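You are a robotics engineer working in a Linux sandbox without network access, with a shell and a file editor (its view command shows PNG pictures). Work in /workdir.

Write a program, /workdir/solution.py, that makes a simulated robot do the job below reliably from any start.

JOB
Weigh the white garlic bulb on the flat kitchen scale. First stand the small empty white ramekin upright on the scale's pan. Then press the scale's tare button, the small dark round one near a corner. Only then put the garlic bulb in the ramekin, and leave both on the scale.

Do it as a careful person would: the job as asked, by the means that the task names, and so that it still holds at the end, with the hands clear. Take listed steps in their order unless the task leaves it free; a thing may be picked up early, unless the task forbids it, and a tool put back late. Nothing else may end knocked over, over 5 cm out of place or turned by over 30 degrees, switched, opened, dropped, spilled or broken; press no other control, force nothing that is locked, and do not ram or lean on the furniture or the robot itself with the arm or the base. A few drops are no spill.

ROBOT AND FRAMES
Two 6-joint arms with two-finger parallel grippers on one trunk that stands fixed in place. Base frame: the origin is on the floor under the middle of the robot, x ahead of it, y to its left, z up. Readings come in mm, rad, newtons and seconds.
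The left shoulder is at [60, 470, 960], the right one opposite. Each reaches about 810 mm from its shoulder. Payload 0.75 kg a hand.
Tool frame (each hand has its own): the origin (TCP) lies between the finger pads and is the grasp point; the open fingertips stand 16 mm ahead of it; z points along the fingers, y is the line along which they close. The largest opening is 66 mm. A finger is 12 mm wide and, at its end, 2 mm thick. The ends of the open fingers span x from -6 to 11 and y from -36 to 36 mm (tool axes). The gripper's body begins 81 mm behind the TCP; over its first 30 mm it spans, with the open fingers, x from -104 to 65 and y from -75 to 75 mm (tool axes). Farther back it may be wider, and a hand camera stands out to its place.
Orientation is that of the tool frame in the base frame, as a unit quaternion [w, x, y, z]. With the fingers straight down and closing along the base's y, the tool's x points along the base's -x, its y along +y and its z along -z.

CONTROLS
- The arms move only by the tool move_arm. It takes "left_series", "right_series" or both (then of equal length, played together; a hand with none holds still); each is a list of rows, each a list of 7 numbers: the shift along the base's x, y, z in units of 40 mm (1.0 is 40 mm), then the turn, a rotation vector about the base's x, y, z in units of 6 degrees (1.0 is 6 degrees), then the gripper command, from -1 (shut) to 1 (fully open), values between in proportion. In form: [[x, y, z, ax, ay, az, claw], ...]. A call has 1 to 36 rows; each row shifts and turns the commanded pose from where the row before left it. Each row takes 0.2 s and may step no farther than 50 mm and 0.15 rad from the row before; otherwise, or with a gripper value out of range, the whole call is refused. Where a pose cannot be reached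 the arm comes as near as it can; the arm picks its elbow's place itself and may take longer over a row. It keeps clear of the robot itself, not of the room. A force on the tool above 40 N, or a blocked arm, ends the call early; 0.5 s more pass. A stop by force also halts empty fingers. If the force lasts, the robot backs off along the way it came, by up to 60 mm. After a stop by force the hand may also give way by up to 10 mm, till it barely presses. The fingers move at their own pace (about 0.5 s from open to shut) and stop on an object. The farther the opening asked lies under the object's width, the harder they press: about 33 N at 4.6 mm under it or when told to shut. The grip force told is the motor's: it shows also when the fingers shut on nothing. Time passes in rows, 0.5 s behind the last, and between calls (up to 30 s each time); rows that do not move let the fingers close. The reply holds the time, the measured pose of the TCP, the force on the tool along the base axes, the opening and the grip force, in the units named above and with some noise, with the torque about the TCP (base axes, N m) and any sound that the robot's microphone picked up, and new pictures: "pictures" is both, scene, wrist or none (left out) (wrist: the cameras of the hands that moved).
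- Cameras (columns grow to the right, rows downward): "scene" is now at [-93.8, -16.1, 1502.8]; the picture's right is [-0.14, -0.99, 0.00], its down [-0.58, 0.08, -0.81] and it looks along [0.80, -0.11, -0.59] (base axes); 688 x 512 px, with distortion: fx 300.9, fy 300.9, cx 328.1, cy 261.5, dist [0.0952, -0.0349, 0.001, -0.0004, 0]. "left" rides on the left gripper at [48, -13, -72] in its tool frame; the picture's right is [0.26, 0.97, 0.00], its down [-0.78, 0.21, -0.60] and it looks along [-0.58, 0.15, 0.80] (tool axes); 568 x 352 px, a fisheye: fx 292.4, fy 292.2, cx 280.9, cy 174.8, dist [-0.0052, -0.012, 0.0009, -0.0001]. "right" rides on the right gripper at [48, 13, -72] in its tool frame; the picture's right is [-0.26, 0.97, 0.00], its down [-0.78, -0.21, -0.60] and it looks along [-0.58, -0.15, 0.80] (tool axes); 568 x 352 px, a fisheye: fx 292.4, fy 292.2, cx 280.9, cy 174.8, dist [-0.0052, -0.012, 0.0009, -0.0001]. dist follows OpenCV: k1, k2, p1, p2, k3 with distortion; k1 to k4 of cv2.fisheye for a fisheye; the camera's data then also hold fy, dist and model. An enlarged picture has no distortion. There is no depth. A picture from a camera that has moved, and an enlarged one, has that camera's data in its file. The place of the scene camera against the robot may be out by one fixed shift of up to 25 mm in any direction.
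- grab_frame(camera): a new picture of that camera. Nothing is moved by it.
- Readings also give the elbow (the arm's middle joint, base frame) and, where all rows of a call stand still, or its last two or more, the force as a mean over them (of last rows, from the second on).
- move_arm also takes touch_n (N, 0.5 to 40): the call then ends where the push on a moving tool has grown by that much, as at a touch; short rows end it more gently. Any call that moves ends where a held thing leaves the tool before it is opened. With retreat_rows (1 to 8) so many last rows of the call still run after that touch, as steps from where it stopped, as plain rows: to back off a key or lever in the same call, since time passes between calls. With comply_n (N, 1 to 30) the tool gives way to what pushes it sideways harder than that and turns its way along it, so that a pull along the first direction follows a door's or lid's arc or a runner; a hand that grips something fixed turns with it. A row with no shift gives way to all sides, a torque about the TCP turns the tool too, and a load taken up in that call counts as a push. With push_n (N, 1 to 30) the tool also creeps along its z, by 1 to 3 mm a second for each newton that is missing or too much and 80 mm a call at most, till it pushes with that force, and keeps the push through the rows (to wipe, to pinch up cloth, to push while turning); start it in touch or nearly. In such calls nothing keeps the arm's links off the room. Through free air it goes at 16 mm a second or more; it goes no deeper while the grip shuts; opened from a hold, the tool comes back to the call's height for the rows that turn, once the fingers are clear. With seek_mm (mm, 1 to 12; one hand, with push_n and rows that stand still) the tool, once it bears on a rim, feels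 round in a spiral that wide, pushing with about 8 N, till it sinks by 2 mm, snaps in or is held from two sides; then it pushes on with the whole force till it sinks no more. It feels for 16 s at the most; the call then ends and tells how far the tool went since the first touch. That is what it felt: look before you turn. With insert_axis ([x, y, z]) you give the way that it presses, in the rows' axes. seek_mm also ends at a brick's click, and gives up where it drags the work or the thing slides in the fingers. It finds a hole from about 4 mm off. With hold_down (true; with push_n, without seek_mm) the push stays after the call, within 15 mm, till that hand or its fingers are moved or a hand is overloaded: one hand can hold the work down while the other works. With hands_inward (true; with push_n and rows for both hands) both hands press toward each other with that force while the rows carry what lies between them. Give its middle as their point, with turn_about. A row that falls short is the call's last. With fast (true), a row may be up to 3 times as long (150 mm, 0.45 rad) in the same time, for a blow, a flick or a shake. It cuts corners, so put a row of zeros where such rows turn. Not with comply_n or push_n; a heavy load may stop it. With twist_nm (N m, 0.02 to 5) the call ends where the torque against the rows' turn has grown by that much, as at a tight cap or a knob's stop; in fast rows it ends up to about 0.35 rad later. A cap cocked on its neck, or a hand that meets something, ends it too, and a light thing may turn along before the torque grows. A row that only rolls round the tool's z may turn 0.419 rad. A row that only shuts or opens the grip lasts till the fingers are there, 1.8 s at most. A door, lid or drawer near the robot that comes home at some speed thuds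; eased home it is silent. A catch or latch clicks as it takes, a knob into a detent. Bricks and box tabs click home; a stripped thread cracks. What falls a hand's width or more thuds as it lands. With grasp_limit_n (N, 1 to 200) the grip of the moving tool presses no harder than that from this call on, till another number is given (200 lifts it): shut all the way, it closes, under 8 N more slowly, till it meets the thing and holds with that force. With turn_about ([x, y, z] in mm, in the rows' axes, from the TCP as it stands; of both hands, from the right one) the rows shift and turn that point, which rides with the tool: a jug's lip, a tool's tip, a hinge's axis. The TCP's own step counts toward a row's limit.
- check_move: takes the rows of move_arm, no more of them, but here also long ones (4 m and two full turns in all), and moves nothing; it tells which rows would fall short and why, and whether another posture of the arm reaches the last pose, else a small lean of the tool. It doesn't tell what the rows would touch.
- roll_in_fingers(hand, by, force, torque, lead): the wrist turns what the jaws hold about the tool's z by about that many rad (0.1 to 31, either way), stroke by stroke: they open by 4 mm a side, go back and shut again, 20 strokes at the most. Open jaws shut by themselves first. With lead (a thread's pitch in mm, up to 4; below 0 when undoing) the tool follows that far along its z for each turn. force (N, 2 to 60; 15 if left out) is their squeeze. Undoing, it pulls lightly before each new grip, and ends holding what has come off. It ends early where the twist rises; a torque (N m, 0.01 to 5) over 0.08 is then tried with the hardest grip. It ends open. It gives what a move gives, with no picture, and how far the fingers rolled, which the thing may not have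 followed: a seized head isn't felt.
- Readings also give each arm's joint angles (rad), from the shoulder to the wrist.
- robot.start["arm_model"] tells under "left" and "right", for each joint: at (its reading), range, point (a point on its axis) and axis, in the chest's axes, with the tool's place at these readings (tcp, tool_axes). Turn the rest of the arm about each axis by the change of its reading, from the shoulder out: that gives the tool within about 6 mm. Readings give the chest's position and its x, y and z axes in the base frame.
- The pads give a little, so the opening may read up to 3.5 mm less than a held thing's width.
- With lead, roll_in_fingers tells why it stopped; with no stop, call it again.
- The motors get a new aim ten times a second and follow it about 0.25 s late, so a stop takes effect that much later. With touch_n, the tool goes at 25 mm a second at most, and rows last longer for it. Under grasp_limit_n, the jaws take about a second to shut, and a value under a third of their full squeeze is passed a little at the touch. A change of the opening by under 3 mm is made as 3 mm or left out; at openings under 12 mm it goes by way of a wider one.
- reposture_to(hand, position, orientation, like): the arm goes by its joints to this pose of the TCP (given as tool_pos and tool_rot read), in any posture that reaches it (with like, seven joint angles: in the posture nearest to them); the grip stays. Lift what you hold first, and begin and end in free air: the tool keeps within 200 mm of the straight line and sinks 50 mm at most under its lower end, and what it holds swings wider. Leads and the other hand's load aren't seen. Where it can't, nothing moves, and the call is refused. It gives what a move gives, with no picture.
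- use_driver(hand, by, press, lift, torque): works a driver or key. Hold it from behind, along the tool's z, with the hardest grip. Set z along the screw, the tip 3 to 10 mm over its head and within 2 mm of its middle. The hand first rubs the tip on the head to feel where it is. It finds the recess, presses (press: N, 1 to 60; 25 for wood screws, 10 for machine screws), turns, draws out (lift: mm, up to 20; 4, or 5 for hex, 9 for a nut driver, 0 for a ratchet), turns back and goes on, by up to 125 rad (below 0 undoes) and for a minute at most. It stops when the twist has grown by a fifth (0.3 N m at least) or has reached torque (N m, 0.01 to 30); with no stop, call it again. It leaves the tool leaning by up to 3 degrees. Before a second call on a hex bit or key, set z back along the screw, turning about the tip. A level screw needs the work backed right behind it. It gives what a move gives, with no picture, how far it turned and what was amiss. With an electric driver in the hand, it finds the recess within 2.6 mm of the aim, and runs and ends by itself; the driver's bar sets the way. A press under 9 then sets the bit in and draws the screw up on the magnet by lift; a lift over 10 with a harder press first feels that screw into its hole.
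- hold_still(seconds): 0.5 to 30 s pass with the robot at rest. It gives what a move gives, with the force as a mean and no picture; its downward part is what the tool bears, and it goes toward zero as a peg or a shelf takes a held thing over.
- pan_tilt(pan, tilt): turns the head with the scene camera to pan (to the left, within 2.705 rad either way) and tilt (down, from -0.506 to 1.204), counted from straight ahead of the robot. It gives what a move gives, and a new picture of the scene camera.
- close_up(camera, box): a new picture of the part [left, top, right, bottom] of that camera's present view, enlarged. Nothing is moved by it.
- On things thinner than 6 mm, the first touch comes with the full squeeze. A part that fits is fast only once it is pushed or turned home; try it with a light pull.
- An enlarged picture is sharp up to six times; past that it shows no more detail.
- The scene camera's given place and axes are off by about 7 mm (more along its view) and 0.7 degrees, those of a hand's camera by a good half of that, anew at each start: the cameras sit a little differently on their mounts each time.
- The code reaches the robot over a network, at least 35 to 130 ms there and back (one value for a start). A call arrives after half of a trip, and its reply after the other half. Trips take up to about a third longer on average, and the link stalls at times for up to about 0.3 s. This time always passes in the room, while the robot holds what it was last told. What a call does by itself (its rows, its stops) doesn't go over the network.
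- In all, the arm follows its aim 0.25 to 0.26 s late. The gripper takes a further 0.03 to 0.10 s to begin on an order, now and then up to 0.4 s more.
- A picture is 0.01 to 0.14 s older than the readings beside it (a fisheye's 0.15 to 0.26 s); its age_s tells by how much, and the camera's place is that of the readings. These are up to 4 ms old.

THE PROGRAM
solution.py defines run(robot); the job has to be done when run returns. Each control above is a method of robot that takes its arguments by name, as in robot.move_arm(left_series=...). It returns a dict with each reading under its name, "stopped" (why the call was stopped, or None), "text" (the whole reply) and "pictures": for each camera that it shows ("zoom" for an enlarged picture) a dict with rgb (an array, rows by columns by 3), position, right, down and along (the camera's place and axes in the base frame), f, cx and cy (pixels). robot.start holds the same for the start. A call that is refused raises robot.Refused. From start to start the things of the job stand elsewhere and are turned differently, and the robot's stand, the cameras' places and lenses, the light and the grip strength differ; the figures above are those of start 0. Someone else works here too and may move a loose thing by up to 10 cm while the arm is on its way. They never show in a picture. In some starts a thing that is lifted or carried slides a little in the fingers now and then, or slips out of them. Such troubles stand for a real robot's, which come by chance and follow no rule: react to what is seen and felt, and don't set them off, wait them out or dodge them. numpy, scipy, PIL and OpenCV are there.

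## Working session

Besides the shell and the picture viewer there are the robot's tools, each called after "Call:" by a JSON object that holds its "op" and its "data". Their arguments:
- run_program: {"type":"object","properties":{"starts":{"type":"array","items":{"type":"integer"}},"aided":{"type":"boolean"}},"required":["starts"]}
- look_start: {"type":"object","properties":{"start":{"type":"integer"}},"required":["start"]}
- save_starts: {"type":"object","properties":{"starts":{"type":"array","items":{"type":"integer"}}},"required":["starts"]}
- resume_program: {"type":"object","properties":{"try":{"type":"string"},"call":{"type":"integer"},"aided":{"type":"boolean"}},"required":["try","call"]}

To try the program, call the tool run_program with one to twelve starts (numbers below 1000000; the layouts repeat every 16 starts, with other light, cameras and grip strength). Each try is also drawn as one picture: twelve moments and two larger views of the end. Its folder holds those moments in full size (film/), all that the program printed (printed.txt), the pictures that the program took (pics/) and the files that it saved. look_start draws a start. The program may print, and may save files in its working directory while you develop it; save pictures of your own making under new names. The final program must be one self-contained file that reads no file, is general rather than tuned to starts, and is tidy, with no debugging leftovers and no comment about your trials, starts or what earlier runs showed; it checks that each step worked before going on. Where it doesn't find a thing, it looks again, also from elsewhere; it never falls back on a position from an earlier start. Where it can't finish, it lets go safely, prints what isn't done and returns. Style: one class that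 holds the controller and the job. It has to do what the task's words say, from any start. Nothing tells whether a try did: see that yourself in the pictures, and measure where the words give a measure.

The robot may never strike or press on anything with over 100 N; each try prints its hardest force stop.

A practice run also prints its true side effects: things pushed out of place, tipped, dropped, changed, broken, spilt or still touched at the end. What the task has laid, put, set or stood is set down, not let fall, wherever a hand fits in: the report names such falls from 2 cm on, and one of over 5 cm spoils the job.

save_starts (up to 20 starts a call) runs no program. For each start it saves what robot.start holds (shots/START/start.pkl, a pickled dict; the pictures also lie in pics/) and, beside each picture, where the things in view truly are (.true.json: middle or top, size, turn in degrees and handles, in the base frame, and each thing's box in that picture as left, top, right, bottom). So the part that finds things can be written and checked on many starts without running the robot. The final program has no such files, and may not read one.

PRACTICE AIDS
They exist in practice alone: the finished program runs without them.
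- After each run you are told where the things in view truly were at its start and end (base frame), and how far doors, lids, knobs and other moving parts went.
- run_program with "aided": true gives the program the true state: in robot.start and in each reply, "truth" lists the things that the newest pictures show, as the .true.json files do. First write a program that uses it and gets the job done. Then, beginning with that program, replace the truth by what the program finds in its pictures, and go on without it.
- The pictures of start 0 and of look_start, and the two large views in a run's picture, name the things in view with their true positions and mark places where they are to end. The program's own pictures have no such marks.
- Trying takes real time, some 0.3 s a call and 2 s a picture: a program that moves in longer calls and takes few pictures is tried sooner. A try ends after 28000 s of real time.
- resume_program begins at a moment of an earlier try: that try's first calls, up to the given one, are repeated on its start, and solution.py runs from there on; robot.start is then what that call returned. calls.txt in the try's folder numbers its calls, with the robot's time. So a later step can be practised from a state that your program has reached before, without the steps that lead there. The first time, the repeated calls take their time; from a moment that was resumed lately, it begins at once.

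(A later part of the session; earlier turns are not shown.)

Call:
{"op": "run_program", "data": {"starts": [41,42,43,44,45,46,47], "aided": true}}

```text
start 41: the program ran to its end; ended at 163 s after 154 calls; force stops 0; side effects: none; picture: runs/013_start41/film.png
truly, at the start (base frame, mm): ramekin middle [394.0, -181.0, 923.0], turned -7.0 degrees; kitchen scale pan top [452.0, 120.0, 918.0], turned 90.0 degrees; kitchen scale tare button middle [556.0, 175.0, 919.0], slid to -0.0 (shut 0.0, open 2.0); garlic bulb middle [576.0, -170.0, 926.0], turned -171.0 degrees; tomato middle [430.0, -300.0, 925.0], turned 90.0 degrees; kitchen scale middle [470.0, 120.0, 909.0], turned 90.0 degrees
truly, at the end (base frame, mm): ramekin middle [444.0, 124.0, 941.0], turned 59.0 degrees; kitchen scale pan top [452.0, 120.0, 918.0], turned 90.0 degrees; kitchen scale tare button middle [556.0, 175.0, 919.0], slid to -0.0 (shut 0.0, open 2.0); garlic bulb middle [439.0, 127.0, 952.0], turned -134.0 degrees; dough ball middle [462.0, 551.0, 919.0]; tomato middle [430.0, -300.0, 925.0], turned 90.0 degrees; dough ball middle [575.0, 479.0, 922.0]; baking tray middle [613.0, 518.0, 913.0], turned 139.0 degrees; dough ball middle [556.0, 653.0, 918.0]; dough ball middle [667.0, 381.0, 917.0]; dough ball middle [669.0, 571.0, 918.0]; kitchen scale middle [470.0, 120.0, 909.0], turned 90.0 degrees
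truly, parts that move: kitchen scale tare button slides from 0 (shut) to 2 (open) mm: -0 at the start, -0 to 2 on the way, -0 at the end
Done.

start 42: the program ran to its end; ended at 163 s after 154 calls; force stops 0; side effects: none; picture: runs/013_start42/film.png
truly, at the start (base frame, mm): ramekin middle [438.0, -69.0, 923.0], turned 60.0 degrees; kitchen scale pan top [452.0, 120.0, 918.0], turned 90.0 degrees; kitchen scale tare button middle [556.0, 175.0, 919.0], slid to -0.0 (shut 0.0, open 2.0); garlic bulb middle [505.0, -196.0, 926.0], turned -178.0 degrees; kitchen scale middle [470.0, 120.0, 909.0], turned 90.0 degrees; tomato middle [430.0, -300.0, 925.0], turned 90.0 degrees
truly, at the end (base frame, mm): ramekin middle [436.0, 130.0, 941.0], turned 87.0 degrees; kitchen scale pan top [452.0, 120.0, 918.0], turned 90.0 degrees; kitchen scale tare button middle [556.0, 175.0, 919.0], slid to -0.0 (shut 0.0, open 2.0); garlic bulb middle [428.0, 135.0, 952.0], turned -124.0 degrees; dough ball middle [462.0, 551.0, 919.0]; tomato middle [430.0, -300.0, 925.0], turned 90.0 degrees; dough ball middle [575.0, 479.0, 922.0]; baking tray middle [613.0, 518.0, 913.0], turned 139.0 degrees; dough ball middle [556.0, 653.0, 918.0]; dough ball middle [667.0, 381.0, 917.0]; dough ball middle [669.0, 571.0, 918.0]; kitchen scale middle [470.0, 120.0, 909.0], turned 90.0 degrees
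truly, parts that move: kitchen scale tare button slides from 0 (shut) to 2 (open) mm: -0 at the start, -0 to 2 on the way, -0 at the end
Done.

start 43: the program ran to its end; ended at 137 s after 130 calls; force stops 0; side effects: none; picture: runs/013_start43/film.png
truly, at the start (base frame, mm): ramekin middle [413.0, -44.0, 923.0], turned -161.0 degrees; kitchen scale pan top [452.0, 120.0, 918.0], turned 90.0 degrees; kitchen scale tare button middle [556.0, 175.0, 919.0], slid to -0.0 (shut 0.0, open 2.0); garlic bulb middle [413.0, -165.0, 926.0], turned -149.0 degrees; kitchen scale middle [470.0, 120.0, 909.0], turned 90.0 degrees; tomato middle [430.0, -300.0, 925.0], turned 90.0 degrees
truly, at the end (base frame, mm): ramekin middle [444.0, 121.0, 941.0], turned -143.0 degrees; kitchen scale pan top [452.0, 120.0, 918.0], turned 90.0 degrees; kitchen scale tare button middle [556.0, 175.0, 919.0], slid to -0.0 (shut 0.0, open 2.0); garlic bulb middle [442.0, 125.0, 952.0], turned -123.0 degrees; dough ball middle [462.0, 551.0, 919.0]; tomato middle [430.0, -300.0, 925.0], turned 90.0 degrees; dough ball middle [575.0, 479.0, 922.0]; baking tray middle [613.0, 518.0, 913.0], turned 139.0 degrees; dough ball middle [556.0, 653.0, 918.0]; dough ball middle [667.0, 381.0, 917.0]; dough ball middle [669.0, 571.0, 918.0]; kitchen scale middle [470.0, 120.0, 909.0], turned 90.0 degrees
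truly, parts that move: kitchen scale tare button slides from 0 (shut) to 2 (open) mm: -0 at the start, -0 to 2 on the way, -0 at the end
Done.

start 44: the program ran to its end; ended at 102 s after 97 calls; force stops 0; side effects: none; picture: runs/013_start44/film.png
truly, at the start (base frame, mm): ramekin middle [506.0, -90.0, 923.0], turned 163.0 degrees; kitchen scale pan top [452.0, 70.0, 918.0], turned 90.0 degrees; kitchen scale tare button middle [556.0, 125.0, 919.0], slid to -0.0 (shut 0.0, open 2.0); garlic bulb middle [409.0, -198.0, 926.0], turned 126.0 degrees; kitchen scale middle [470.0, 70.0, 909.0], turned 90.0 degrees; tomato middle [430.0, -350.0, 925.0], turned 90.0 degrees
truly, at the end (base frame, mm): ramekin middle [446.0, 69.0, 941.0], turned -173.0 degrees; kitchen scale pan top [452.0, 70.0, 918.0], turned 90.0 degrees; kitchen scale tare button middle [556.0, 125.0, 919.0], slid to -0.0 (shut 0.0, open 2.0); garlic bulb middle [449.0, 76.0, 952.0], turned 147.0 degrees; tomato middle [430.0, -350.0, 925.0], turned 90.0 degrees; dough ball middle [462.0, 501.0, 919.0]; dough ball middle [575.0, 429.0, 922.0]; dough ball middle [556.0, 603.0, 918.0]; baking tray middle [613.0, 468.0, 913.0], turned 139.0 degrees; dough ball middle [669.0, 521.0, 918.0]; dough ball middle [667.0, 331.0, 917.0]
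truly, parts that move: kitchen scale tare button slides from 0 (shut) to 2 (open) mm: -0 at the start, -0 to 2 on the way, -0 at the end
Done.

start 45: the program ran to its end; ended at 149 s after 130 calls; force stops 0; side effects: none; picture: runs/013_start45/film.png
truly, at the start (base frame, mm): ramekin middle [402.0, -39.0, 923.0], turned -102.0 degrees; kitchen scale pan top [452.0, 120.0, 918.0], turned 90.0 degrees; kitchen scale tare button middle [556.0, 175.0, 919.0], slid to -0.0 (shut 0.0, open 2.0); garlic bulb middle [445.0, -210.0, 926.0], turned -158.0 degrees; kitchen scale middle [470.0, 120.0, 909.0], turned 90.0 degrees; tomato middle [430.0, -300.0, 925.0], turned 90.0 degrees
truly, at the end (base frame, mm): ramekin middle [432.0, 127.0, 941.0], turned -53.0 degrees; kitchen scale pan top [452.0, 120.0, 918.0], turned 90.0 degrees; kitchen scale tare button middle [556.0, 175.0, 919.0], slid to -0.0 (shut 0.0, open 2.0); garlic bulb middle [428.0, 133.0, 952.0], turned -158.0 degrees; dough ball middle [462.0, 551.0, 919.0]; tomato middle [430.0, -300.0, 925.0], turned 90.0 degrees; dough ball middle [575.0, 479.0, 922.0]; baking tray middle [613.0, 518.0, 913.0], turned 139.0 degrees; dough ball middle [556.0, 653.0, 918.0]; dough ball middle [667.0, 381.0, 917.0]; dough ball middle [669.0, 571.0, 918.0]; kitchen scale middle [470.0, 120.0, 909.0], turned 90.0 degrees
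truly, parts that move: kitchen scale tare button slides from 0 (shut) to 2 (open) mm: -0 at the start, -0 to 2 on the way, -0 at the end
Done.

start 46: the program ran to its end; ended at 192 s after 175 calls; force stops 0; side effects: none; picture: runs/013_start46/film.png
truly, at the start (base frame, mm): ramekin middle [424.0, -79.0, 923.0], turned -72.0 degrees; kitchen scale pan top [452.0, 120.0, 918.0], turned 90.0 degrees; kitchen scale tare button middle [556.0, 175.0, 919.0], slid to -0.0 (shut 0.0, open 2.0); garlic bulb middle [525.0, -192.0, 926.0], turned -161.0 degrees; kitchen scale middle [470.0, 120.0, 909.0], turned 90.0 degrees; tomato middle [430.0, -300.0, 925.0], turned 90.0 degrees
truly, at the end (base frame, mm): ramekin middle [448.0, 125.0, 941.0], turned -61.0 degrees; kitchen scale pan top [452.0, 120.0, 918.0], turned 90.0 degrees; kitchen scale tare button middle [556.0, 175.0, 919.0], slid to -0.0 (shut 0.0, open 2.0); garlic bulb middle [445.0, 127.0, 952.0], turned -127.0 degrees; dough ball middle [462.0, 551.0, 919.0]; tomato middle [430.0, -300.0, 925.0], turned 90.0 degrees; dough ball middle [575.0, 479.0, 922.0]; baking tray middle [613.0, 518.0, 913.0], turned 139.0 degrees; dough ball middle [556.0, 653.0, 918.0]; dough ball middle [667.0, 381.0, 917.0]; dough ball middle [669.0, 571.0, 918.0]; kitchen scale middle [470.0, 120.0, 909.0], turned 90.0 degrees
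truly, parts that move: kitchen scale tare button slides from 0 (shut) to 2 (open) mm: -0 at the start, -0 to 2 on the way, -0 at the end
Trouble: the right hand does not see the ramekin.
Done.

start 47: the program ran to its end; ended at 162 s after 148 calls; force stops 0; side effects: none; picture: runs/013_start47/film.png
truly, at the start (base frame, mm): ramekin middle [469.0, 24.0, 923.0], turned -34.0 degrees; kitchen scale pan top [452.0, 220.0, 918.0], turned 90.0 degrees; kitchen scale tare button middle [556.0, 275.0, 919.0], slid to -0.0 (shut 0.0, open 2.0); garlic bulb middle [477.0, -94.0, 926.0], turned -8.0 degrees; tomato middle [430.0, -200.0, 925.0], turned 90.0 degrees; kitchen scale middle [470.0, 220.0, 909.0], turned 90.0 degrees
truly, at the end (base frame, mm): ramekin middle [444.0, 223.0, 941.0], turned -108.0 degrees; kitchen scale pan top [453.0, 228.0, 918.0], turned 90.0 degrees; kitchen scale tare button middle [557.0, 282.0, 919.0], slid to -0.0 (shut 0.0, open 2.0); garlic bulb middle [444.0, 221.0, 952.0], turned 11.0 degrees; dough ball middle [462.0, 651.0, 919.0]; kitchen scale middle [471.0, 228.0, 909.0], turned 90.0 degrees; dough ball middle [575.0, 579.0, 922.0]; tomato middle [430.0, -200.0, 925.0], turned 90.0 degrees; baking tray middle [613.0, 618.0, 913.0], turned 139.0 degrees; dough ball middle [667.0, 481.0, 917.0]; dough ball middle [556.0, 753.0, 918.0]
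truly, parts that move: kitchen scale tare button slides from 0 (shut) to 2 (open) mm: -0 at the start, -0 to 2 on the way, -0 at the end
Trouble: the left arm was stopped: stopped in row 11 (left hand): the held thing left the tool; the commanded pose is now the measured one.
Done.
```

```bash
cd /workdir; ls; wc -l dev/part1.py dev/part2.py dev/tail.py; ls runs 2>/dev/null | tail; cat dev/d.sh; cat dev/build.sh
```

```text
__pycache__
dev
pics
runs
shots
solution.py
start0
  317 dev/part1.py
  676 dev/part2.py
   75 dev/tail.py
 1068 total
012_start41
012_start42
012_start43
013_start41
013_start42
013_start43
013_start44
013_start45
013_start46
013_start47
#!/bin/sh
# d.sh rundir pattern
grep -E "$2" /workdir/runs/$1/dbg.txt | sed 's/np.float64//g; s/array//g; s/  */ /g' | cut -c1-${3:-150}
#!/bin/sh
cd /workdir; if [ "$1" = final ]; then cat dev/part1.py dev/part2.py > solution.py; else cat dev/part1.py dev/part2.py dev/tail.py > solution.py; fi; python3 -m py_compile solution.py
```

```bash
cd /workdir; cat dev/part1.py
```

```text
"""Weighs a garlic bulb: ramekin onto the scale, tare, garlic into the ramekin.

Things are found by laying their outlines over the sharp edges of a picture. The head camera tells
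how far the job has got; a hand's camera guides each grasp and press. Lengths are in mm. The pose of
a thing is [x, y, z, lean about x, lean about y, yaw] of the middle of its foot.
"""
from types import SimpleNamespace

import cv2
import numpy as np
from scipy.spatial.transform import Rotation

UP = np.array([0., 0., 1.])

RIM_RADIUS, RIM_INSIDE, RIM_HEIGHT, FOOT_RADIUS, FLOOR_HEIGHT = 44.7, 39., 46., 41.2, 7.3
GARLIC_AXES, GARLIC_MIDDLE = np.array([27.2, 27.2, 23.]), 17.5
SCALE_HALF, SCALE_HEIGHT = np.array([110., 85.]), 18.
PAN = np.array([-23., 0., SCALE_HEIGHT])
BUTTON, BUTTON_RADIUS = np.array([86., 55., 21.]), 8.7
DISPLAY = np.array([87., 0., SCALE_HEIGHT])


# ---------------------------------------------------------------- geometry

def length(v):
    return np.linalg.norm(v, axis=-1)


def unit(v):
    return v / length(v)[..., None]


def turned(rotation_vector):
    return Rotation.from_rotvec(rotation_vector).as_matrix()


def turn_between(a, b):
    return Rotation.from_matrix(b @ a.T).as_rotvec()


def pose_at(point, yaw=0.):
    return np.r_[point[:3], 0., 0., yaw]


def above(pose, height):
    """The point so high on a thing's own axis."""
    return pose[:3] + height * turned(pose[3:] * [1, 1, 0])[:, 2]


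def on_scale(scale, point):
    """The place in the room of a point given in the scale's own axes."""
    return scale[:3] + point @ turned(scale[5] * UP).T


def from_scale(scale, point):
    return (point - scale[:3]) @ turned(scale[5] * UP)


def lattice(*axes):
    return np.stack(np.meshgrid(*axes, indexing='ij'), -1).reshape(-1, len(axes)).astype(float)


def span(half, step):
    return np.arange(-(half // step), half // step + 1) * step


# ---------------------------------------------------------------- outlines
# An outline gives the points and tangents of a thing's edges as seen from an eye in its own axes.

def arc(radius, z, count, half=np.pi, middle=0.):
    a = middle + half * ((np.arange(count) + .5) / count * 2 - 1)
    return (np.stack([radius * np.cos(a), radius * np.sin(a), z + 0 * a], -1),
            np.stack([-np.sin(a), np.cos(a), 0 * a], -1))


def line(a, b, count):
    a, b = np.array(a, float), np.array(b, float)
    return a + (b - a) * ((np.arange(count) + .5) / count)[:, None], np.tile(unit(b - a), (count, 1))


def join(parts):
    return tuple(np.concatenate(part) for part in zip(*parts))


def ramekin_outline(eye):
    parts = [arc(RIM_RADIUS, RIM_HEIGHT, 44, 2.2, np.pi), arc(RIM_INSIDE, RIM_HEIGHT, 40, 1.9)]
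    for (points, tangents), inner in ((arc(FOOT_RADIUS, 1., 24, 1.15), False),
                                      (arc(RIM_INSIDE, FLOOR_HEIGHT, 36), True)):
        through_rim = points + (eye - points) * (RIM_HEIGHT - points[:, 2:]) / (eye[2] - points[:, 2:])
        radius = length(through_rim[:, :2])
        shown = radius < RIM_INSIDE - 2 if inner else radius > RIM_RADIUS + 2
        parts.append((points[shown], tangents[shown]))
    return join(parts)


def garlic_outline(eye):
    middle = GARLIC_MIDDLE * UP
    sight = (eye - middle) / GARLIC_AXES
    distance = max(length(sight), 1.1)
    across = unit(np.cross(sight, [0, 1, 0]))
    axes = np.array([across, np.cross(unit(sight), across), unit(sight)])
    points, tangents = arc(np.sqrt(1 - distance ** -2), 1 / distance, 64)
    return middle + points @ axes * GARLIC_AXES, unit(tangents @ axes * GARLIC_AXES)


def button_outline(eye):
    points, tangents = arc(BUTTON_RADIUS, 0., 24)
    points[:, 2] = np.where(points[:, :2] @ eye[:2] > 0, -2.5, 0)
    return points, tangents


def scale_outline(eye):
    (x, y), z, bend = SCALE_HALF, SCALE_HEIGHT, 20.
    points, tangents = button_outline(eye - BUTTON)
    parts = [(points + BUTTON, tangents)]
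    for a, b in lattice((1, -1), (1, -1)):
        points, tangents = arc(bend, z, 4, np.pi / 4, np.arctan2(b, a))
        parts.append((points + [a * (x - bend), b * (y - bend), 0], tangents))
    for s in (1, -1):
        parts += [line([bend - x, s * y, z], [x - bend, s * y, z], 22),
                  line([s * x, bend - y, z], [s * x, y - bend, z], 16),
                  line(DISPLAY + [12 * s, -30, 0], DISPLAY + [12 * s, 30, 0], 10),
                  line(DISPLAY + [-12, 30 * s, 0], DISPLAY + [12, 30 * s, 0], 5)]
    return join(parts)


def finger_corners(width, side, depth):
    """The corners of one finger's end, and of its section so far behind it, in the tool's axes."""
    corners = np.array([[10.5, 0, 16], [0, 0, 16], [-0.2 * depth, 0, 16 - depth],
                        [10.5 + 0.14 * depth, 0.8 + 0.6 * depth, 16 - depth], [10.5, 0.8, 16]])
    return (corners + [0, width / 2, 0]) * [1, side, 1]


def fingers_shape(width):
    parts = []
    for side in (1, -1):
        c = finger_corners(width, side, 16)
        parts += [line(c[0], c[1], 10), line(c[1], c[2], 14), line(c[4], c[3], 14)]
    return SimpleNamespace(outline=lambda eye: join(parts), round=False, slacks=(1., .4, .2), lean=0., height=0.)


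# slacks: how far an edge may lie off the outline, from the first pass of a fit to the last.
# enough: the least score that counts as seen. The pads' point `pad` (tool axes) is laid on the
# thing at `pinch` (radius, height), with the fingers `opening` apart; closed on it they are `widths` apart.
RAMEKIN = SimpleNamespace(name='ramekin', outline=ramekin_outline, round=True, slacks=(2., 1., .6), lean=.04,
                          enough=.35, radius=45., height=RIM_HEIGHT, pinch=(41., 31.),
                          pad=np.array([4., 0., 6.]), opening=38., widths=(.8, 12.), squeeze=200.)
GARLIC = SimpleNamespace(name='garlic', outline=garlic_outline, round=True, slacks=(2., 1.3), lean=0.,
                         enough=.38, radius=28., height=51., pinch=(0., GARLIC_MIDDLE),
                         pad=np.array([4.5, 0., 10.]), opening=66., widths=(40., 61.), squeeze=18.)
TARE = SimpleNamespace(name='tare button', outline=button_outline, round=True, slacks=(1.5, .7, .4), lean=0.,
                       enough=.55, height=0., pinch=(0., 0.), pad=np.array([9., 0., 16.]), opening=0.)
SCALE = SimpleNamespace(name='scale', outline=scale_outline, round=False, slacks=(4., 2., 1.), lean=0.,
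                        enough=.4, height=BUTTON[2])


# ---------------------------------------------------------------- pictures

def blur(image, sigma):
    return cv2.GaussianBlur(image, (0, 0), sigma)


def gradients(image, sigma):
    image = blur(image, sigma)
    return cv2.Sobel(image, cv2.CV_32F, 1, 0, scale=1 / 8), cv2.Sobel(image, cv2.CV_32F, 0, 1, scale=1 / 8)


def make_view(picture, point, detail=2.):
    """An undistorted picture with its sharp edges; shadows and blurred reflections are left out.

    It is shrunk to at most `detail` pixels a mm at the point, which calms the grain.
    An edge's direction is kept as a doubled angle, so that light on dark counts like dark on light.
    """
    size = min(detail * (point[:3] - picture['position']) @ picture['along'] / picture['f'], 1.)
    rgb = cv2.resize(picture['rgb'].astype(np.float32) / 255, None, fx=size, fy=size, interpolation=cv2.INTER_AREA)
    lab = cv2.cvtColor(rgb, cv2.COLOR_RGB2LAB)
    weighted = lab * np.float32([1, 1.5, 1.5])
    (gx, gy), (wx, wy) = gradients(weighted, .9), gradients(weighted, 3.)
    fine, wide = np.sqrt((gx * gx + gy * gy).sum(2)), np.sqrt((wx * wx + wy * wy).sum(2))
    noise = np.percentile(fine, 25) + .05
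    sharp = np.maximum(fine - wide - .7 * noise, 0) ** 2
    strength = sharp / (sharp + (1.5 * noise) ** 2)
    edges = np.dstack([(gx * gx - gy * gy).sum(2), 2 * (gx * gy).sum(2)])
    edges *= (strength / (fine ** 2 + 1e-9))[..., None]
    return SimpleNamespace(
        eye=np.array(picture['position'], float), f=picture['f'] * size,
        axes=np.array([picture['right'], picture['down'], picture['along']], float),
        centre=(np.array([picture['cx'], picture['cy']]) + .5) * size - .5, lab=lab, edges=edges,
        open=np.ones(fine.shape, np.float32))


def project(view, points):
    seen = (points - view.eye) @ view.axes.T
    return view.centre + view.f * seen[..., :2] / np.maximum(seen[..., 2:], 1.)


def unproject(view, pixels, z):
    rays = np.c_[(pixels - view.centre) / view.f, np.ones(len(pixels))] @ view.axes
    return view.eye + rays * (z - view.eye[2]) / np.minimum(rays[:, 2:], -.05)


def pixels_per_mm(view, point):
    return view.f / max((point[:3] - view.eye) @ view.axes[2], 20.)


def sample(image, pixels):
    values = cv2.remap(image, pixels.reshape(-1, *pixels.shape[-2:]).astype(np.float32), None, cv2.INTER_LINEAR)
    return values.reshape(pixels.shape[:-1] + image.shape[2:])


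def hide(view, points, all_else=False):
    """Blanks out what a convex thing with these corners covers in the view, or all else."""
    hull = cv2.convexHull(np.clip(project(view, points), -9000, 9000).astype(np.int32))
    cover = cv2.fillConvexPoly(np.full(view.open.shape, all_else, np.uint8), hull, int(not all_else))
    hidden = cv2.polylines(cover, [hull], True, 1, 8) > 0
    view.edges[hidden] = 0
    view.open[hidden] = 0


def attitudes(view, shape, poses):
    """Rotations for the poses; a round thing always turns the same side to the eye."""
    towards = view.eye[:2] - poses[:, :2]
    yaw = np.arctan2(towards[:, 1], towards[:, 0]) if shape.round else poses[:, 5]
    return turned(poses[:, 3:] * [1, 1, 0]) @ turned(yaw[:, None] * UP)


def outline_at(view, shape, pose):
    attitude = attitudes(view, shape, pose[None])[0]
    return pose[:3] + shape.outline((view.eye - pose[:3]) @ attitude)[0] @ attitude.T


def scorer(view, shape, about, slack):
    """A function telling for poses near `about` what share of the outline lies along edges."""
    sigma = max(slack * pixels_per_mm(view, about), .5)
    field = blur(view.edges, sigma) * np.float32(np.hypot(1, sigma / 1.2))
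    eye = (view.eye - about[:3]) @ attitudes(view, shape, about[None])[0]
    points, tangents = (part.astype(np.float32) for part in shape.outline(eye))

    def score(poses):
        if len(poses) > 4000:
            return np.concatenate([score(part) for part in np.array_split(poses, len(poses) // 4000 + 1)])
        into_view = (view.axes @ attitudes(view, shape, poses)).transpose(0, 2, 1).astype(np.float32)
        p = points @ into_view + ((poses[:, None, :3] - view.eye) @ view.axes.T).astype(np.float32)
        t = tangents @ into_view
        flat = p[..., :2] / np.maximum(p[..., 2:], 1)
        tx, ty = np.moveaxis(t[..., :2] - flat * t[..., 2:], -1, 0)
        edge = sample(field, view.centre + view.f * flat)
        along = (edge[..., 0] * (ty * ty - tx * tx) - 2 * edge[..., 1] * tx * ty) / (tx * tx + ty * ty + 1e-9)
        return np.minimum(along, 1).mean(1)
    return score


def best_poses(view, shape, poses, slack, count, apart):
    scores = scorer(view, shape, np.median(poses, axis=0), slack)(poses)
    best = []
    for _ in range(count):
        best.append(poses[scores.argmax()])
        scores[length(poses[:, :3] - best[-1][:3]) < apart] = -1
    return best


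def refine(view, shape, pose, depth):
    """Improves a pose by the cross-entropy method; `depth` is its doubt along the line of sight."""
    random = np.random.default_rng(0)
    shift = shape.slacks[0]
    spread = np.diag([shift, shift, shift if depth else 0, shape.lean, shape.lean, .04 * (shape is SCALE)])
    sight = np.r_[unit(pose[:3] + shape.height / 2 * UP - view.eye), 0, 0, 0] * depth
    covariance = spread ** 2 + np.outer(sight, sight)
    for slack in shape.slacks:
        score = scorer(view, shape, pose, slack)
        for _ in range(5):
            steps = random.standard_normal((300, 6)) @ np.linalg.cholesky(covariance + 1e-12 * np.eye(6)).T
            best = steps[np.argsort(-score(pose + steps))[:25]]
            pose, covariance = pose + best.mean(0), best.T @ best / len(best)
        covariance *= 2
    shown = sample(view.open, project(view, outline_at(view, shape, pose))).mean()
    return pose, score(pose[None])[0] / max(shown, .45)


def right_colour(view, shape, pose):
    """The garlic and the ramekin must be white, the button darker than what is round it."""
    pixels = project(view, outline_at(view, shape, pose))
    inside, outside = (pixels.mean(0) + k * (pixels - pixels.mean(0)) for k in (.7, 1.4))
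    shown = sample(view.open, inside) > .9
    if not shown.any():
        return False
    light, *tint = np.median(sample(view.lab, inside)[shown], axis=0)
    if shape is TARE:
        return light < .75 * np.percentile(sample(view.lab, outside)[:, 0], 75)
    return np.hypot(*tint) < 22 and light > .55 * np.percentile(view.lab[..., 0], 70)


def fit(view, shape, poses, depth):
    """The best pose of a shape near the given poses and its score, or None if it is not there."""
    found = [refine(view, shape, pose, depth) for pose in best_poses(view, shape, poses, shape.slacks[0], 3, 7)]
    found = [(pose, score) for pose, score in found
             if score > shape.enough and length(pose[3:5]) < .55 and right_colour(view, shape, pose)]
    return max(found, key=lambda item: item[1], default=None)


def poses_round(pose, sideways, upward, step=2.5):
    shifts = lattice(span(sideways, step), span(sideways, step), span(upward, 2 * step))
    return pose + np.pad(shifts, ((0, 0), (0, 3)))


def scale_guesses(view, table):
    """Poses of the scale that put its button on one of the dark spots in the view."""
    size = BUTTON_RADIUS * pixels_per_mm(view, unproject(view, view.centre[None], table)[0])
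    light = view.lab[..., 0]
    dark = blur(light, 1.3 * size) - blur(light, .6 * size)
    rows, columns = np.nonzero(dark == cv2.dilate(dark, np.ones((15, 15))))
    spots = np.c_[columns, rows][np.argsort(-dark[rows, columns])[:60]]
    poses = []
    for rise, yaw in lattice(span(20, 20), np.radians(np.arange(0, 360, 3))):
        buttons = unproject(view, spots, table + rise + BUTTON[2])
        poses.append(np.c_[buttons - turned(yaw * UP) @ BUTTON, np.tile([0, 0, yaw], (len(spots), 1))])
    return np.concatenate(poses)
```

```bash
cd /workdir; sed -n 1,340p dev/part2.py
```

```text
def merit(view, shape, pose, score):
    """A garlic's plain outline fits much else, so it must also stand alone and show shading."""
    if shape is not GARLIC:
        return score
    pixels = project(view, outline_at(view, shape, pose))
    rings = pixels.mean(0) + np.array([.2, .4, .6, .75, 1.25, 1.35, 1.45])[:, None, None] * (pixels - pixels.mean(0))
    dark, light = np.percentile(sample(view.lab[..., 0], rings[:4]), [3, 80])
    return score - sample(length(view.edges), rings[4:]).mean() - .2 * (dark > .93 * light)


def hide_thing(view, shape, pose, mirrored=False):
    points = outline_at(view, shape, pose)
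    if mirrored:
        points = np.r_[points, points * [1, 1, -1] + 2 * pose[2] * UP]
    hide(view, points)


def table_top(view, scale):
    """A mask of the table: the hull of the large smooth patches that are about as grey as the scale."""
    lab = blur(view.lab, 1.5)
    grey = np.median(sample(lab, project(view, on_scale(scale, lattice(span(90, 15), span(70, 14), [18])))), axis=0)
    smooth = (lab[..., 0] > .5 * grey[0]) & (length(lab[..., 1:] - grey[1:]) < 11) & (blur(length(view.edges), 1) < .3)
    smooth = cv2.morphologyEx(smooth.astype(np.uint8), cv2.MORPH_OPEN, np.ones((15, 15)))
    _, labels, stats, _ = cv2.connectedComponentsWithStats(smooth, connectivity=4)
    areas = np.r_[0, stats[1:, cv2.CC_STAT_AREA]]
    patches = np.argwhere(areas[labels] >= .15 * areas.max())
    return cv2.fillConvexPoly(np.zeros_like(smooth), cv2.convexHull(patches[:, ::-1].astype(np.int32)), 1)


def over_scale(scale, points, margin=0.):
    return (np.abs(from_scale(scale, points[..., :3])[..., :2]) < SCALE_HALF + margin).all(-1)


def resting(scale, shape, poses):
    """The poses, put down on the scale or the table; the ramekin may also be propped on the scale's edge."""
    poses = poses * [1, 1, 0, 0, 0, 0]
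    poses[:, 2] = scale[2] + SCALE_HEIGHT * over_scale(scale, poses)
    if shape is not RAMEKIN:
        return poses
    edge = on_scale(scale, np.clip(from_scale(scale, poses[:, :3]), [*-SCALE_HALF, 0], [*SCALE_HALF, 0]))
    outward = (poses[:, :3] - edge) * [1, 1, 0]
    near = (1 < length(outward)) & (length(outward) < FOOT_RADIUS)
    propped, outward = poses[near], outward[near]
    slope = SCALE_HEIGHT / (FOOT_RADIUS + length(outward))
    propped[:, 2] += FOOT_RADIUS * slope
    propped[:, 3:] = np.cross(UP, unit(outward)) * slope[:, None]
    return np.r_[poses, propped]


def ink_width(view, scale):
    """How wide the writing on the scale's display is, in the half that the ramekin does not hide."""
    along = span(28, .5)
    points = on_scale(scale, DISPLAY + lattice(np.arange(0, 8, .5), along, [0]))
    light = sample(view.lab[..., 0], project(view, points)).reshape(-1, len(along))
    inked = along[(light < .72 * np.percentile(light, 80)).sum(0) > 2]
    return np.ptp(inked) if len(inked) else 0.


# ---------------------------------------------------------------- arms

OPEN, NARROW_RELEASE, EMPTY = 66., 62., .8
WRIST_BACK, EASY_STRETCH, FULL_STRETCH = 200., 572., 594.
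PLAY = np.radians([.08, 1., .35, .1, .2, .2])
NOT_WORTH_TURNING = np.radians([.06, .25, .4, .4, .4, .4])
PARKING = (np.array([330., 450., 1150.]), np.array([200., 650., 1180.]))
GAZES = ((450., -30.), (450., 270.), (450., -330.), (700., 0.))
HAND_BOX = [60, 0, 508, 240]
TILTS = np.radians(np.arange(10, 41, 5))
CLEARANCE = 22.
HANDOVER_COST = 15.
ZERO_INK, TWO_DIGITS_INK = (15., 35.), (35., 49.)


def make_arm(start, hand):
    """An arm's kinematics and errors.

    `lead` is how far each joint's command runs ahead of it through its friction, `twist` how the tool
    is truly turned from where it is read, and `eye_error` how far its camera is off its given place.
    """
    model, chest, axes = start['arm_model'][hand], start['chest position'], np.array(start['chest axes'])
    joints = [k for k, (low, high) in enumerate(model['range']) if high > low]
    points = chest + np.array(model['point'])[joints] @ axes
    return SimpleNamespace(
        joints=joints, at=np.array(model['at'])[joints], points=points, shoulder=points[1],
        axes=unit(np.array(model['axis'])[joints]) @ axes, tcp=chest + np.array(model['tcp']) @ axes,
        attitude=Rotation.from_matrix((np.array(model['tool_axes']) @ axes).T).as_matrix(),
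        lead=np.zeros(len(joints)), twist=np.eye(3), opening=OPEN, eye_error=None, parked=None)


def forward(arm, angles):
    """The tool's place, attitude and Jacobian at these joint angles."""
    rotation, shift, axes, points = np.eye(3), np.zeros(3), [], []
    for axis, point, angle in zip(arm.axes, arm.points, angles - arm.at):
        axes.append(rotation @ axis)
        points.append(rotation @ point + shift)
        turn = turned(axes[-1] * angle)
        rotation, shift = turn @ rotation, turn @ (shift - points[-1]) + points[-1]
    tcp = rotation @ arm.tcp + shift
    return tcp, rotation @ arm.attitude @ arm.twist, np.c_[np.cross(axes, tcp - np.array(points)), axes].T


def reach(arm, point, attitude):
    """The line from the shoulder to the wrist."""
    return point - WRIST_BACK * attitude @ arm.twist[2] - arm.shoulder


def inverse(arm, point, attitude, angles):
    """Joint angles near the given ones for this pose; the tool leans if the arm would be overstretched."""
    for _ in range(3):
        wrist = reach(arm, point, attitude)
        excess = max(length(wrist) - FULL_STRETCH, 0)
        attitude = turned(np.cross(attitude[:, 2], unit(wrist)) * excess / WRIST_BACK) @ attitude
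    for _ in range(20):
        tcp, rotation, jacobian = forward(arm, angles)
        step = np.linalg.lstsq(jacobian, np.r_[point - tcp, turn_between(rotation, attitude)], rcond=None)[0]
        angles = angles + np.clip(step, -.1, .1)
        if np.abs(step).max() < 1e-5:
            break
    return angles


def leaning(yaw, tilt):
    """Fingers down, leaning by `tilt` towards the bearing `yaw`, and closing level."""
    return turned(yaw * UP) @ turned([0, np.pi - tilt, 0])


def grasp_point(shape, pose, attitude, side):
    radius, height = shape.pinch
    return above(pose, height) + side * radius * attitude[:, 1] - attitude @ shape.pad


def hand_points(opening):
    """Points on the outside of the fingers, the gripper's body and its camera, in the tool's axes."""
    fingers = [finger_corners(opening, side, depth)[2:4] for side in (1, -1) for depth in (0, 15, 30, 45, 60)]
    return np.concatenate(fingers + [lattice((-30, 30), span(75, 37.5), [-81]),
                                     lattice((-104, 65), span(30, 30), [-81, -111]),
                                     lattice((38, 60), span(25, 25), [-62])])


def post_gaps(points, posts):
    """How far each point is from each upright post (x, y, radius, top), sideways and upward."""
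    return length(points[:, None, :2] - posts[:, :2]) - posts[:, 2], points[:, None, 2] - posts[:, 3]


def best_stance(arm, shape, pose, tilt, side, posts):
    """The cost and attitude of the best way to hold a thing at this pose, clear of the posts."""
    bearing = np.arctan2(*(pose[:2] - arm.shoulder[:2])[::-1])
    posts = posts[(length(posts[:, :2] - pose[:2]) < 260) & (posts[:, 3] > pose[2] + 4)]
    points = hand_points(shape.opening)
    best = (np.inf, None)
    for swing in np.radians(span(75, 15)):
        attitude = leaning(bearing + swing, tilt)
        tcp = grasp_point(shape, pose, attitude, side)
        stretch = length(reach(arm, tcp + CLEARANCE * UP, attitude))
        if 250 < stretch < EASY_STRETCH:
            gap = np.maximum(*post_gaps(tcp + points @ attitude.T, posts)).min(initial=99)
            cost = max(25 - gap, 0) ** 2 / 10 + 75 * tilt ** 3 + 4 * swing ** 2 + max(stretch - 540, 0) / 8
            best = min(best, (cost, attitude), key=lambda item: item[0])
    return best


def carrying_path(load, start, goal, first, last, table, posts):
    """Tool poses that take a held thing from start to above goal, no higher than the things between ask."""
    shares = np.linspace(0, 1, int(length(goal[:2] - start[:2]) / 20) + 2)[:, None]
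    places = (start[:3] + shares * (goal[:3] - start[:3])) * [1, 1, 0]
    turns = turned(shares * turn_between(first, last)) @ first
    tools = np.array([grasp_point(load.shape, pose_at(place), turn, load.side) for place, turn in zip(places, turns)])
    gaps = []
    for place, tool, turn in zip(places, tools, turns):
        beside, over = post_gaps(np.r_[[place], tool + hand_points(load.shape.opening) @ turn.T], posts)
        beside[0] -= load.shape.radius
        gaps.append((beside, over))
    margin = np.clip(np.minimum(gaps[0][0], gaps[-1][0]) - 2, 3, 20)
    needs = [np.max(-over[beside < margin], initial=table) for beside, over in gaps]
    needs[0], needs[-1] = max(needs[0], start[2]), max(needs[-1], goal[2])
    tools[:, 2] += (np.array(needs) - 1.2 * length(places[:, None] - places)).max(1) + CLEARANCE
    return list(zip(tools, turns))


# ---------------------------------------------------------------- the job

class GarlicWeigher:
    """Looks, does the next step that is still open, and looks again until the job is seen to be done.

    A step that goes wrong raises RuntimeError; the hand then lets go and the next look decides.
    """

    def __init__(self, robot):
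        self.robot = robot
        self.state = dict(robot.start)
        self.arms = {hand: make_arm(robot.start, hand) for hand in ('left', 'right')}
        self.head = robot.start['pictures']['scene']
        self.gaze = None
        self.table = float(robot.start['chest position'][2]) - 60.
        self.scene = None
        self.busy = None
        self.load = None
        self.presses, self.tared = 0, False
        self.open_step = 'finding the things'

    # ------------------------------------------------------------ moving

    def tool(self, hand):
        w, x, y, z = self.state[hand + '_tool_rot']
        attitude = Rotation.from_quat([x, y, z, w]).as_matrix() @ self.arms[hand].twist
        return np.array(self.state[hand + '_tool_pos'], float), attitude

    def width(self, hand):
        return self.state[hand + '_width']

    def send(self, hand, rows, **options):
        claw = 2 * self.arms[hand].opening / OPEN - 1
        for first in range(0, len(rows), 36):
            series = [[*map(float, row), float(claw)] for row in rows[first:first + 36]]
            self.state.update(self.robot.move_arm(**{hand + '_series': series}, **options))
            if self.state['stopped']:
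                self.arms[hand].lead[:] = 0
                raise RuntimeError(f"the {hand} arm was stopped: {self.state['stopped']}")

    def set_fingers(self, hand, opening, **options):
        self.arms[hand].opening = float(np.clip(opening, 0, OPEN))
        self.send(hand, np.zeros((1, 6)), **options)

    def wait(self, hand):
        self.send(hand, np.zeros((3, 6)))

    def move(self, hand, *path, step=25.):
        """Goes straight from pose to pose. A joint that turns round is first led through its friction."""
        arm = self.arms[hand]
        arm.parked = None
        point, attitude = self.tool(hand)
        angles = inverse(arm, point, attitude, np.array(self.state[hand + '_joint angles'])[arm.joints])
        aim, rows = forward(arm, angles + arm.lead), []
        for goal, goal_attitude in path:
            shift, turn = goal - point, turn_between(attitude, goal_attitude)
            count = int(max(length(shift) / step, length(turn) / .1)) + 1
            for share in np.arange(1, count + 1) / count:
                change = inverse(arm, point + share * shift, turned(share * turn) @ attitude, angles) - angles
                turns = (change * arm.lead > 0) | (np.abs(change) > NOT_WORTH_TURNING)
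                angles, arm.lead = angles + change * turns, np.where(turns, np.sign(change) * PLAY, arm.lead)
                last, aim = aim, forward(arm, angles + arm.lead)
                row = np.r_[(aim[0] - last[0]) / 40, np.degrees(turn_between(last[1], aim[1])) / 6]
                parts = int(max(length(row[:3]) / 1.2, length(row[3:]) / 1.4)) + 1
                rows += [row / parts] * parts
            point, attitude = goal, goal_attitude
        self.send(hand, rows)

    def settle(self, hand, point, attitude, tolerance=1.):
        """Moves to a pose and corrects until the readings show the tool there, best along the closing line."""
        missing = np.inf
        for _ in range(4):
            self.move(hand, (point, attitude), step=12.)
            here, attitude = self.tool(hand)
            before, missing = missing, length((point - here) @ attitude / [3.5, 1.8, 3.5])
            if missing < tolerance:
                return
            if missing > max(.8 * before, 2.) and here[2] > point[2] + 6:
                raise RuntimeError(f'something is in the way of the {hand} hand')

    def press_down(self, hand, force):
        """Lowers the tool until it bears on something; returns its height."""
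        for _ in range(8):
            before = self.tool(hand)[0][2]
            self.send(hand, np.zeros((6, 6)), push_n=force, insert_axis=[0, 0, -1])
            if self.tool(hand)[0][2] > before - 3:
                break
        self.arms[hand].lead[1:3] = PLAY[1:3]
        return self.tool(hand)[0][2]

    def back_off(self, hand, distance):
        """Draws the tool back; a short way is repeated until the joints' play is used up."""
        start = self.tool(hand)[0][2]
        for _ in range(10):
            point, attitude = self.tool(hand)
            self.move(hand, (point - distance * attitude[:, 2], attitude), step=15.)
            if self.tool(hand)[0][2] > start + 2:
                break

    def park(self, place=0):
        for hand, arm in self.arms.items():
            if arm.parked != place:
                point, attitude = self.tool(hand)
                goal = PARKING[place] * [1, np.sign(arm.shoulder[1]), 1]
                risen = point + .3 * (goal - point) + .5 * (goal[2] - point[2]) * UP
                self.move(hand, (risen, attitude), (goal, leaning(0., 0.)), step=40.)
                arm.parked = place
        self.busy = None

    # ------------------------------------------------------------ looking with the head

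    def turn_head(self, gaze):
        if gaze != self.gaze:
            x, y, z = np.r_[gaze, self.table] - self.head['position']
            reply = self.robot.pan_tilt(pan=float(np.arctan2(y, x)), tilt=float(np.arctan2(-z, np.hypot(x, y))))
            self.head, self.gaze = reply['pictures']['scene'], gaze

    def head_view(self, point, half, detail=2.):
        """An enlarged picture that shows `half` mm to each side of the point."""
        head = self.head
        x, y, depth = np.array([head['right'], head['down'], head['along']]) @ (point[:3] - head['position'])
        size = np.array(head['rgb'].shape[1::-1])
        reach = np.minimum(half * head['f'] / depth * size / size[0], size / 2)
        middle = np.clip([head['cx'], head['cy']] + head['f'] * np.array([x, y]) / depth, reach, size - reach)
        box = [int(edge) for edge in np.r_[middle - reach, middle + reach]]
        return make_view(self.robot.close_up(camera='scene', box=box)['pictures']['zoom'], point, detail)

    def find_scale(self, overview):
        for guess in best_poses(overview, SCALE, scale_guesses(overview, self.table), 3., 3, 40):
            pose, score = refine(self.head_view(guess, 190), SCALE, guess, 15.)
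            if score > SCALE.enough:
                return pose
        return None

    def find_loose(self, overview, shape, scene):
        """The ramekin, or the garlic outside it: the likeliest places in the overview, checked from close up."""
        def without_ramekin(view):
            if shape is GARLIC:
                hide_thing(view, RAMEKIN, scene.ramekin)
            return view

        pixels = np.argwhere(table_top(overview, scene.scale)[::3, ::3])[:, ::-1] * 3
        places = resting(scene.scale, shape, np.pad(unproject(overview, pixels, self.table), ((0, 0), (0, 3))))
        guesses = best_poses(without_ramekin(overview), shape, places, 2.5, 16 if shape is GARLIC else 4, 30)
        guesses = [refine(overview, shape, guess, 0.) for guess in guesses]
        guesses = [guess for guess in guesses if right_colour(overview, shape, guess[0])]
        for guess, _ in sorted(guesses, key=lambda guess: -merit(overview, shape, *guess))[:3]:
            view = without_ramekin(self.head_view(above(guess, 20), 130))
            found = fit(view, shape, resting(scene.scale, shape, poses_round(guess, 22, 0)), 0.)
            if found and merit(view, shape, *found) > .42:
                return found[0] if length(found[0][3:5]) > .13 else pose_at(found[0])
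        return None

    def find_in_ramekin(self, scene, enough):
        floor = pose_at(above(scene.ramekin, FLOOR_HEIGHT))
        view = self.head_view(floor, 110)
        for height in (RIM_HEIGHT, RIM_HEIGHT - 7):
            hide(view, scene.ramekin[:3] + arc(RIM_INSIDE, height, 30)[0], all_else=True)
        found = fit(view, GARLIC, poses_round(floor, 12, 0), 0.)
```

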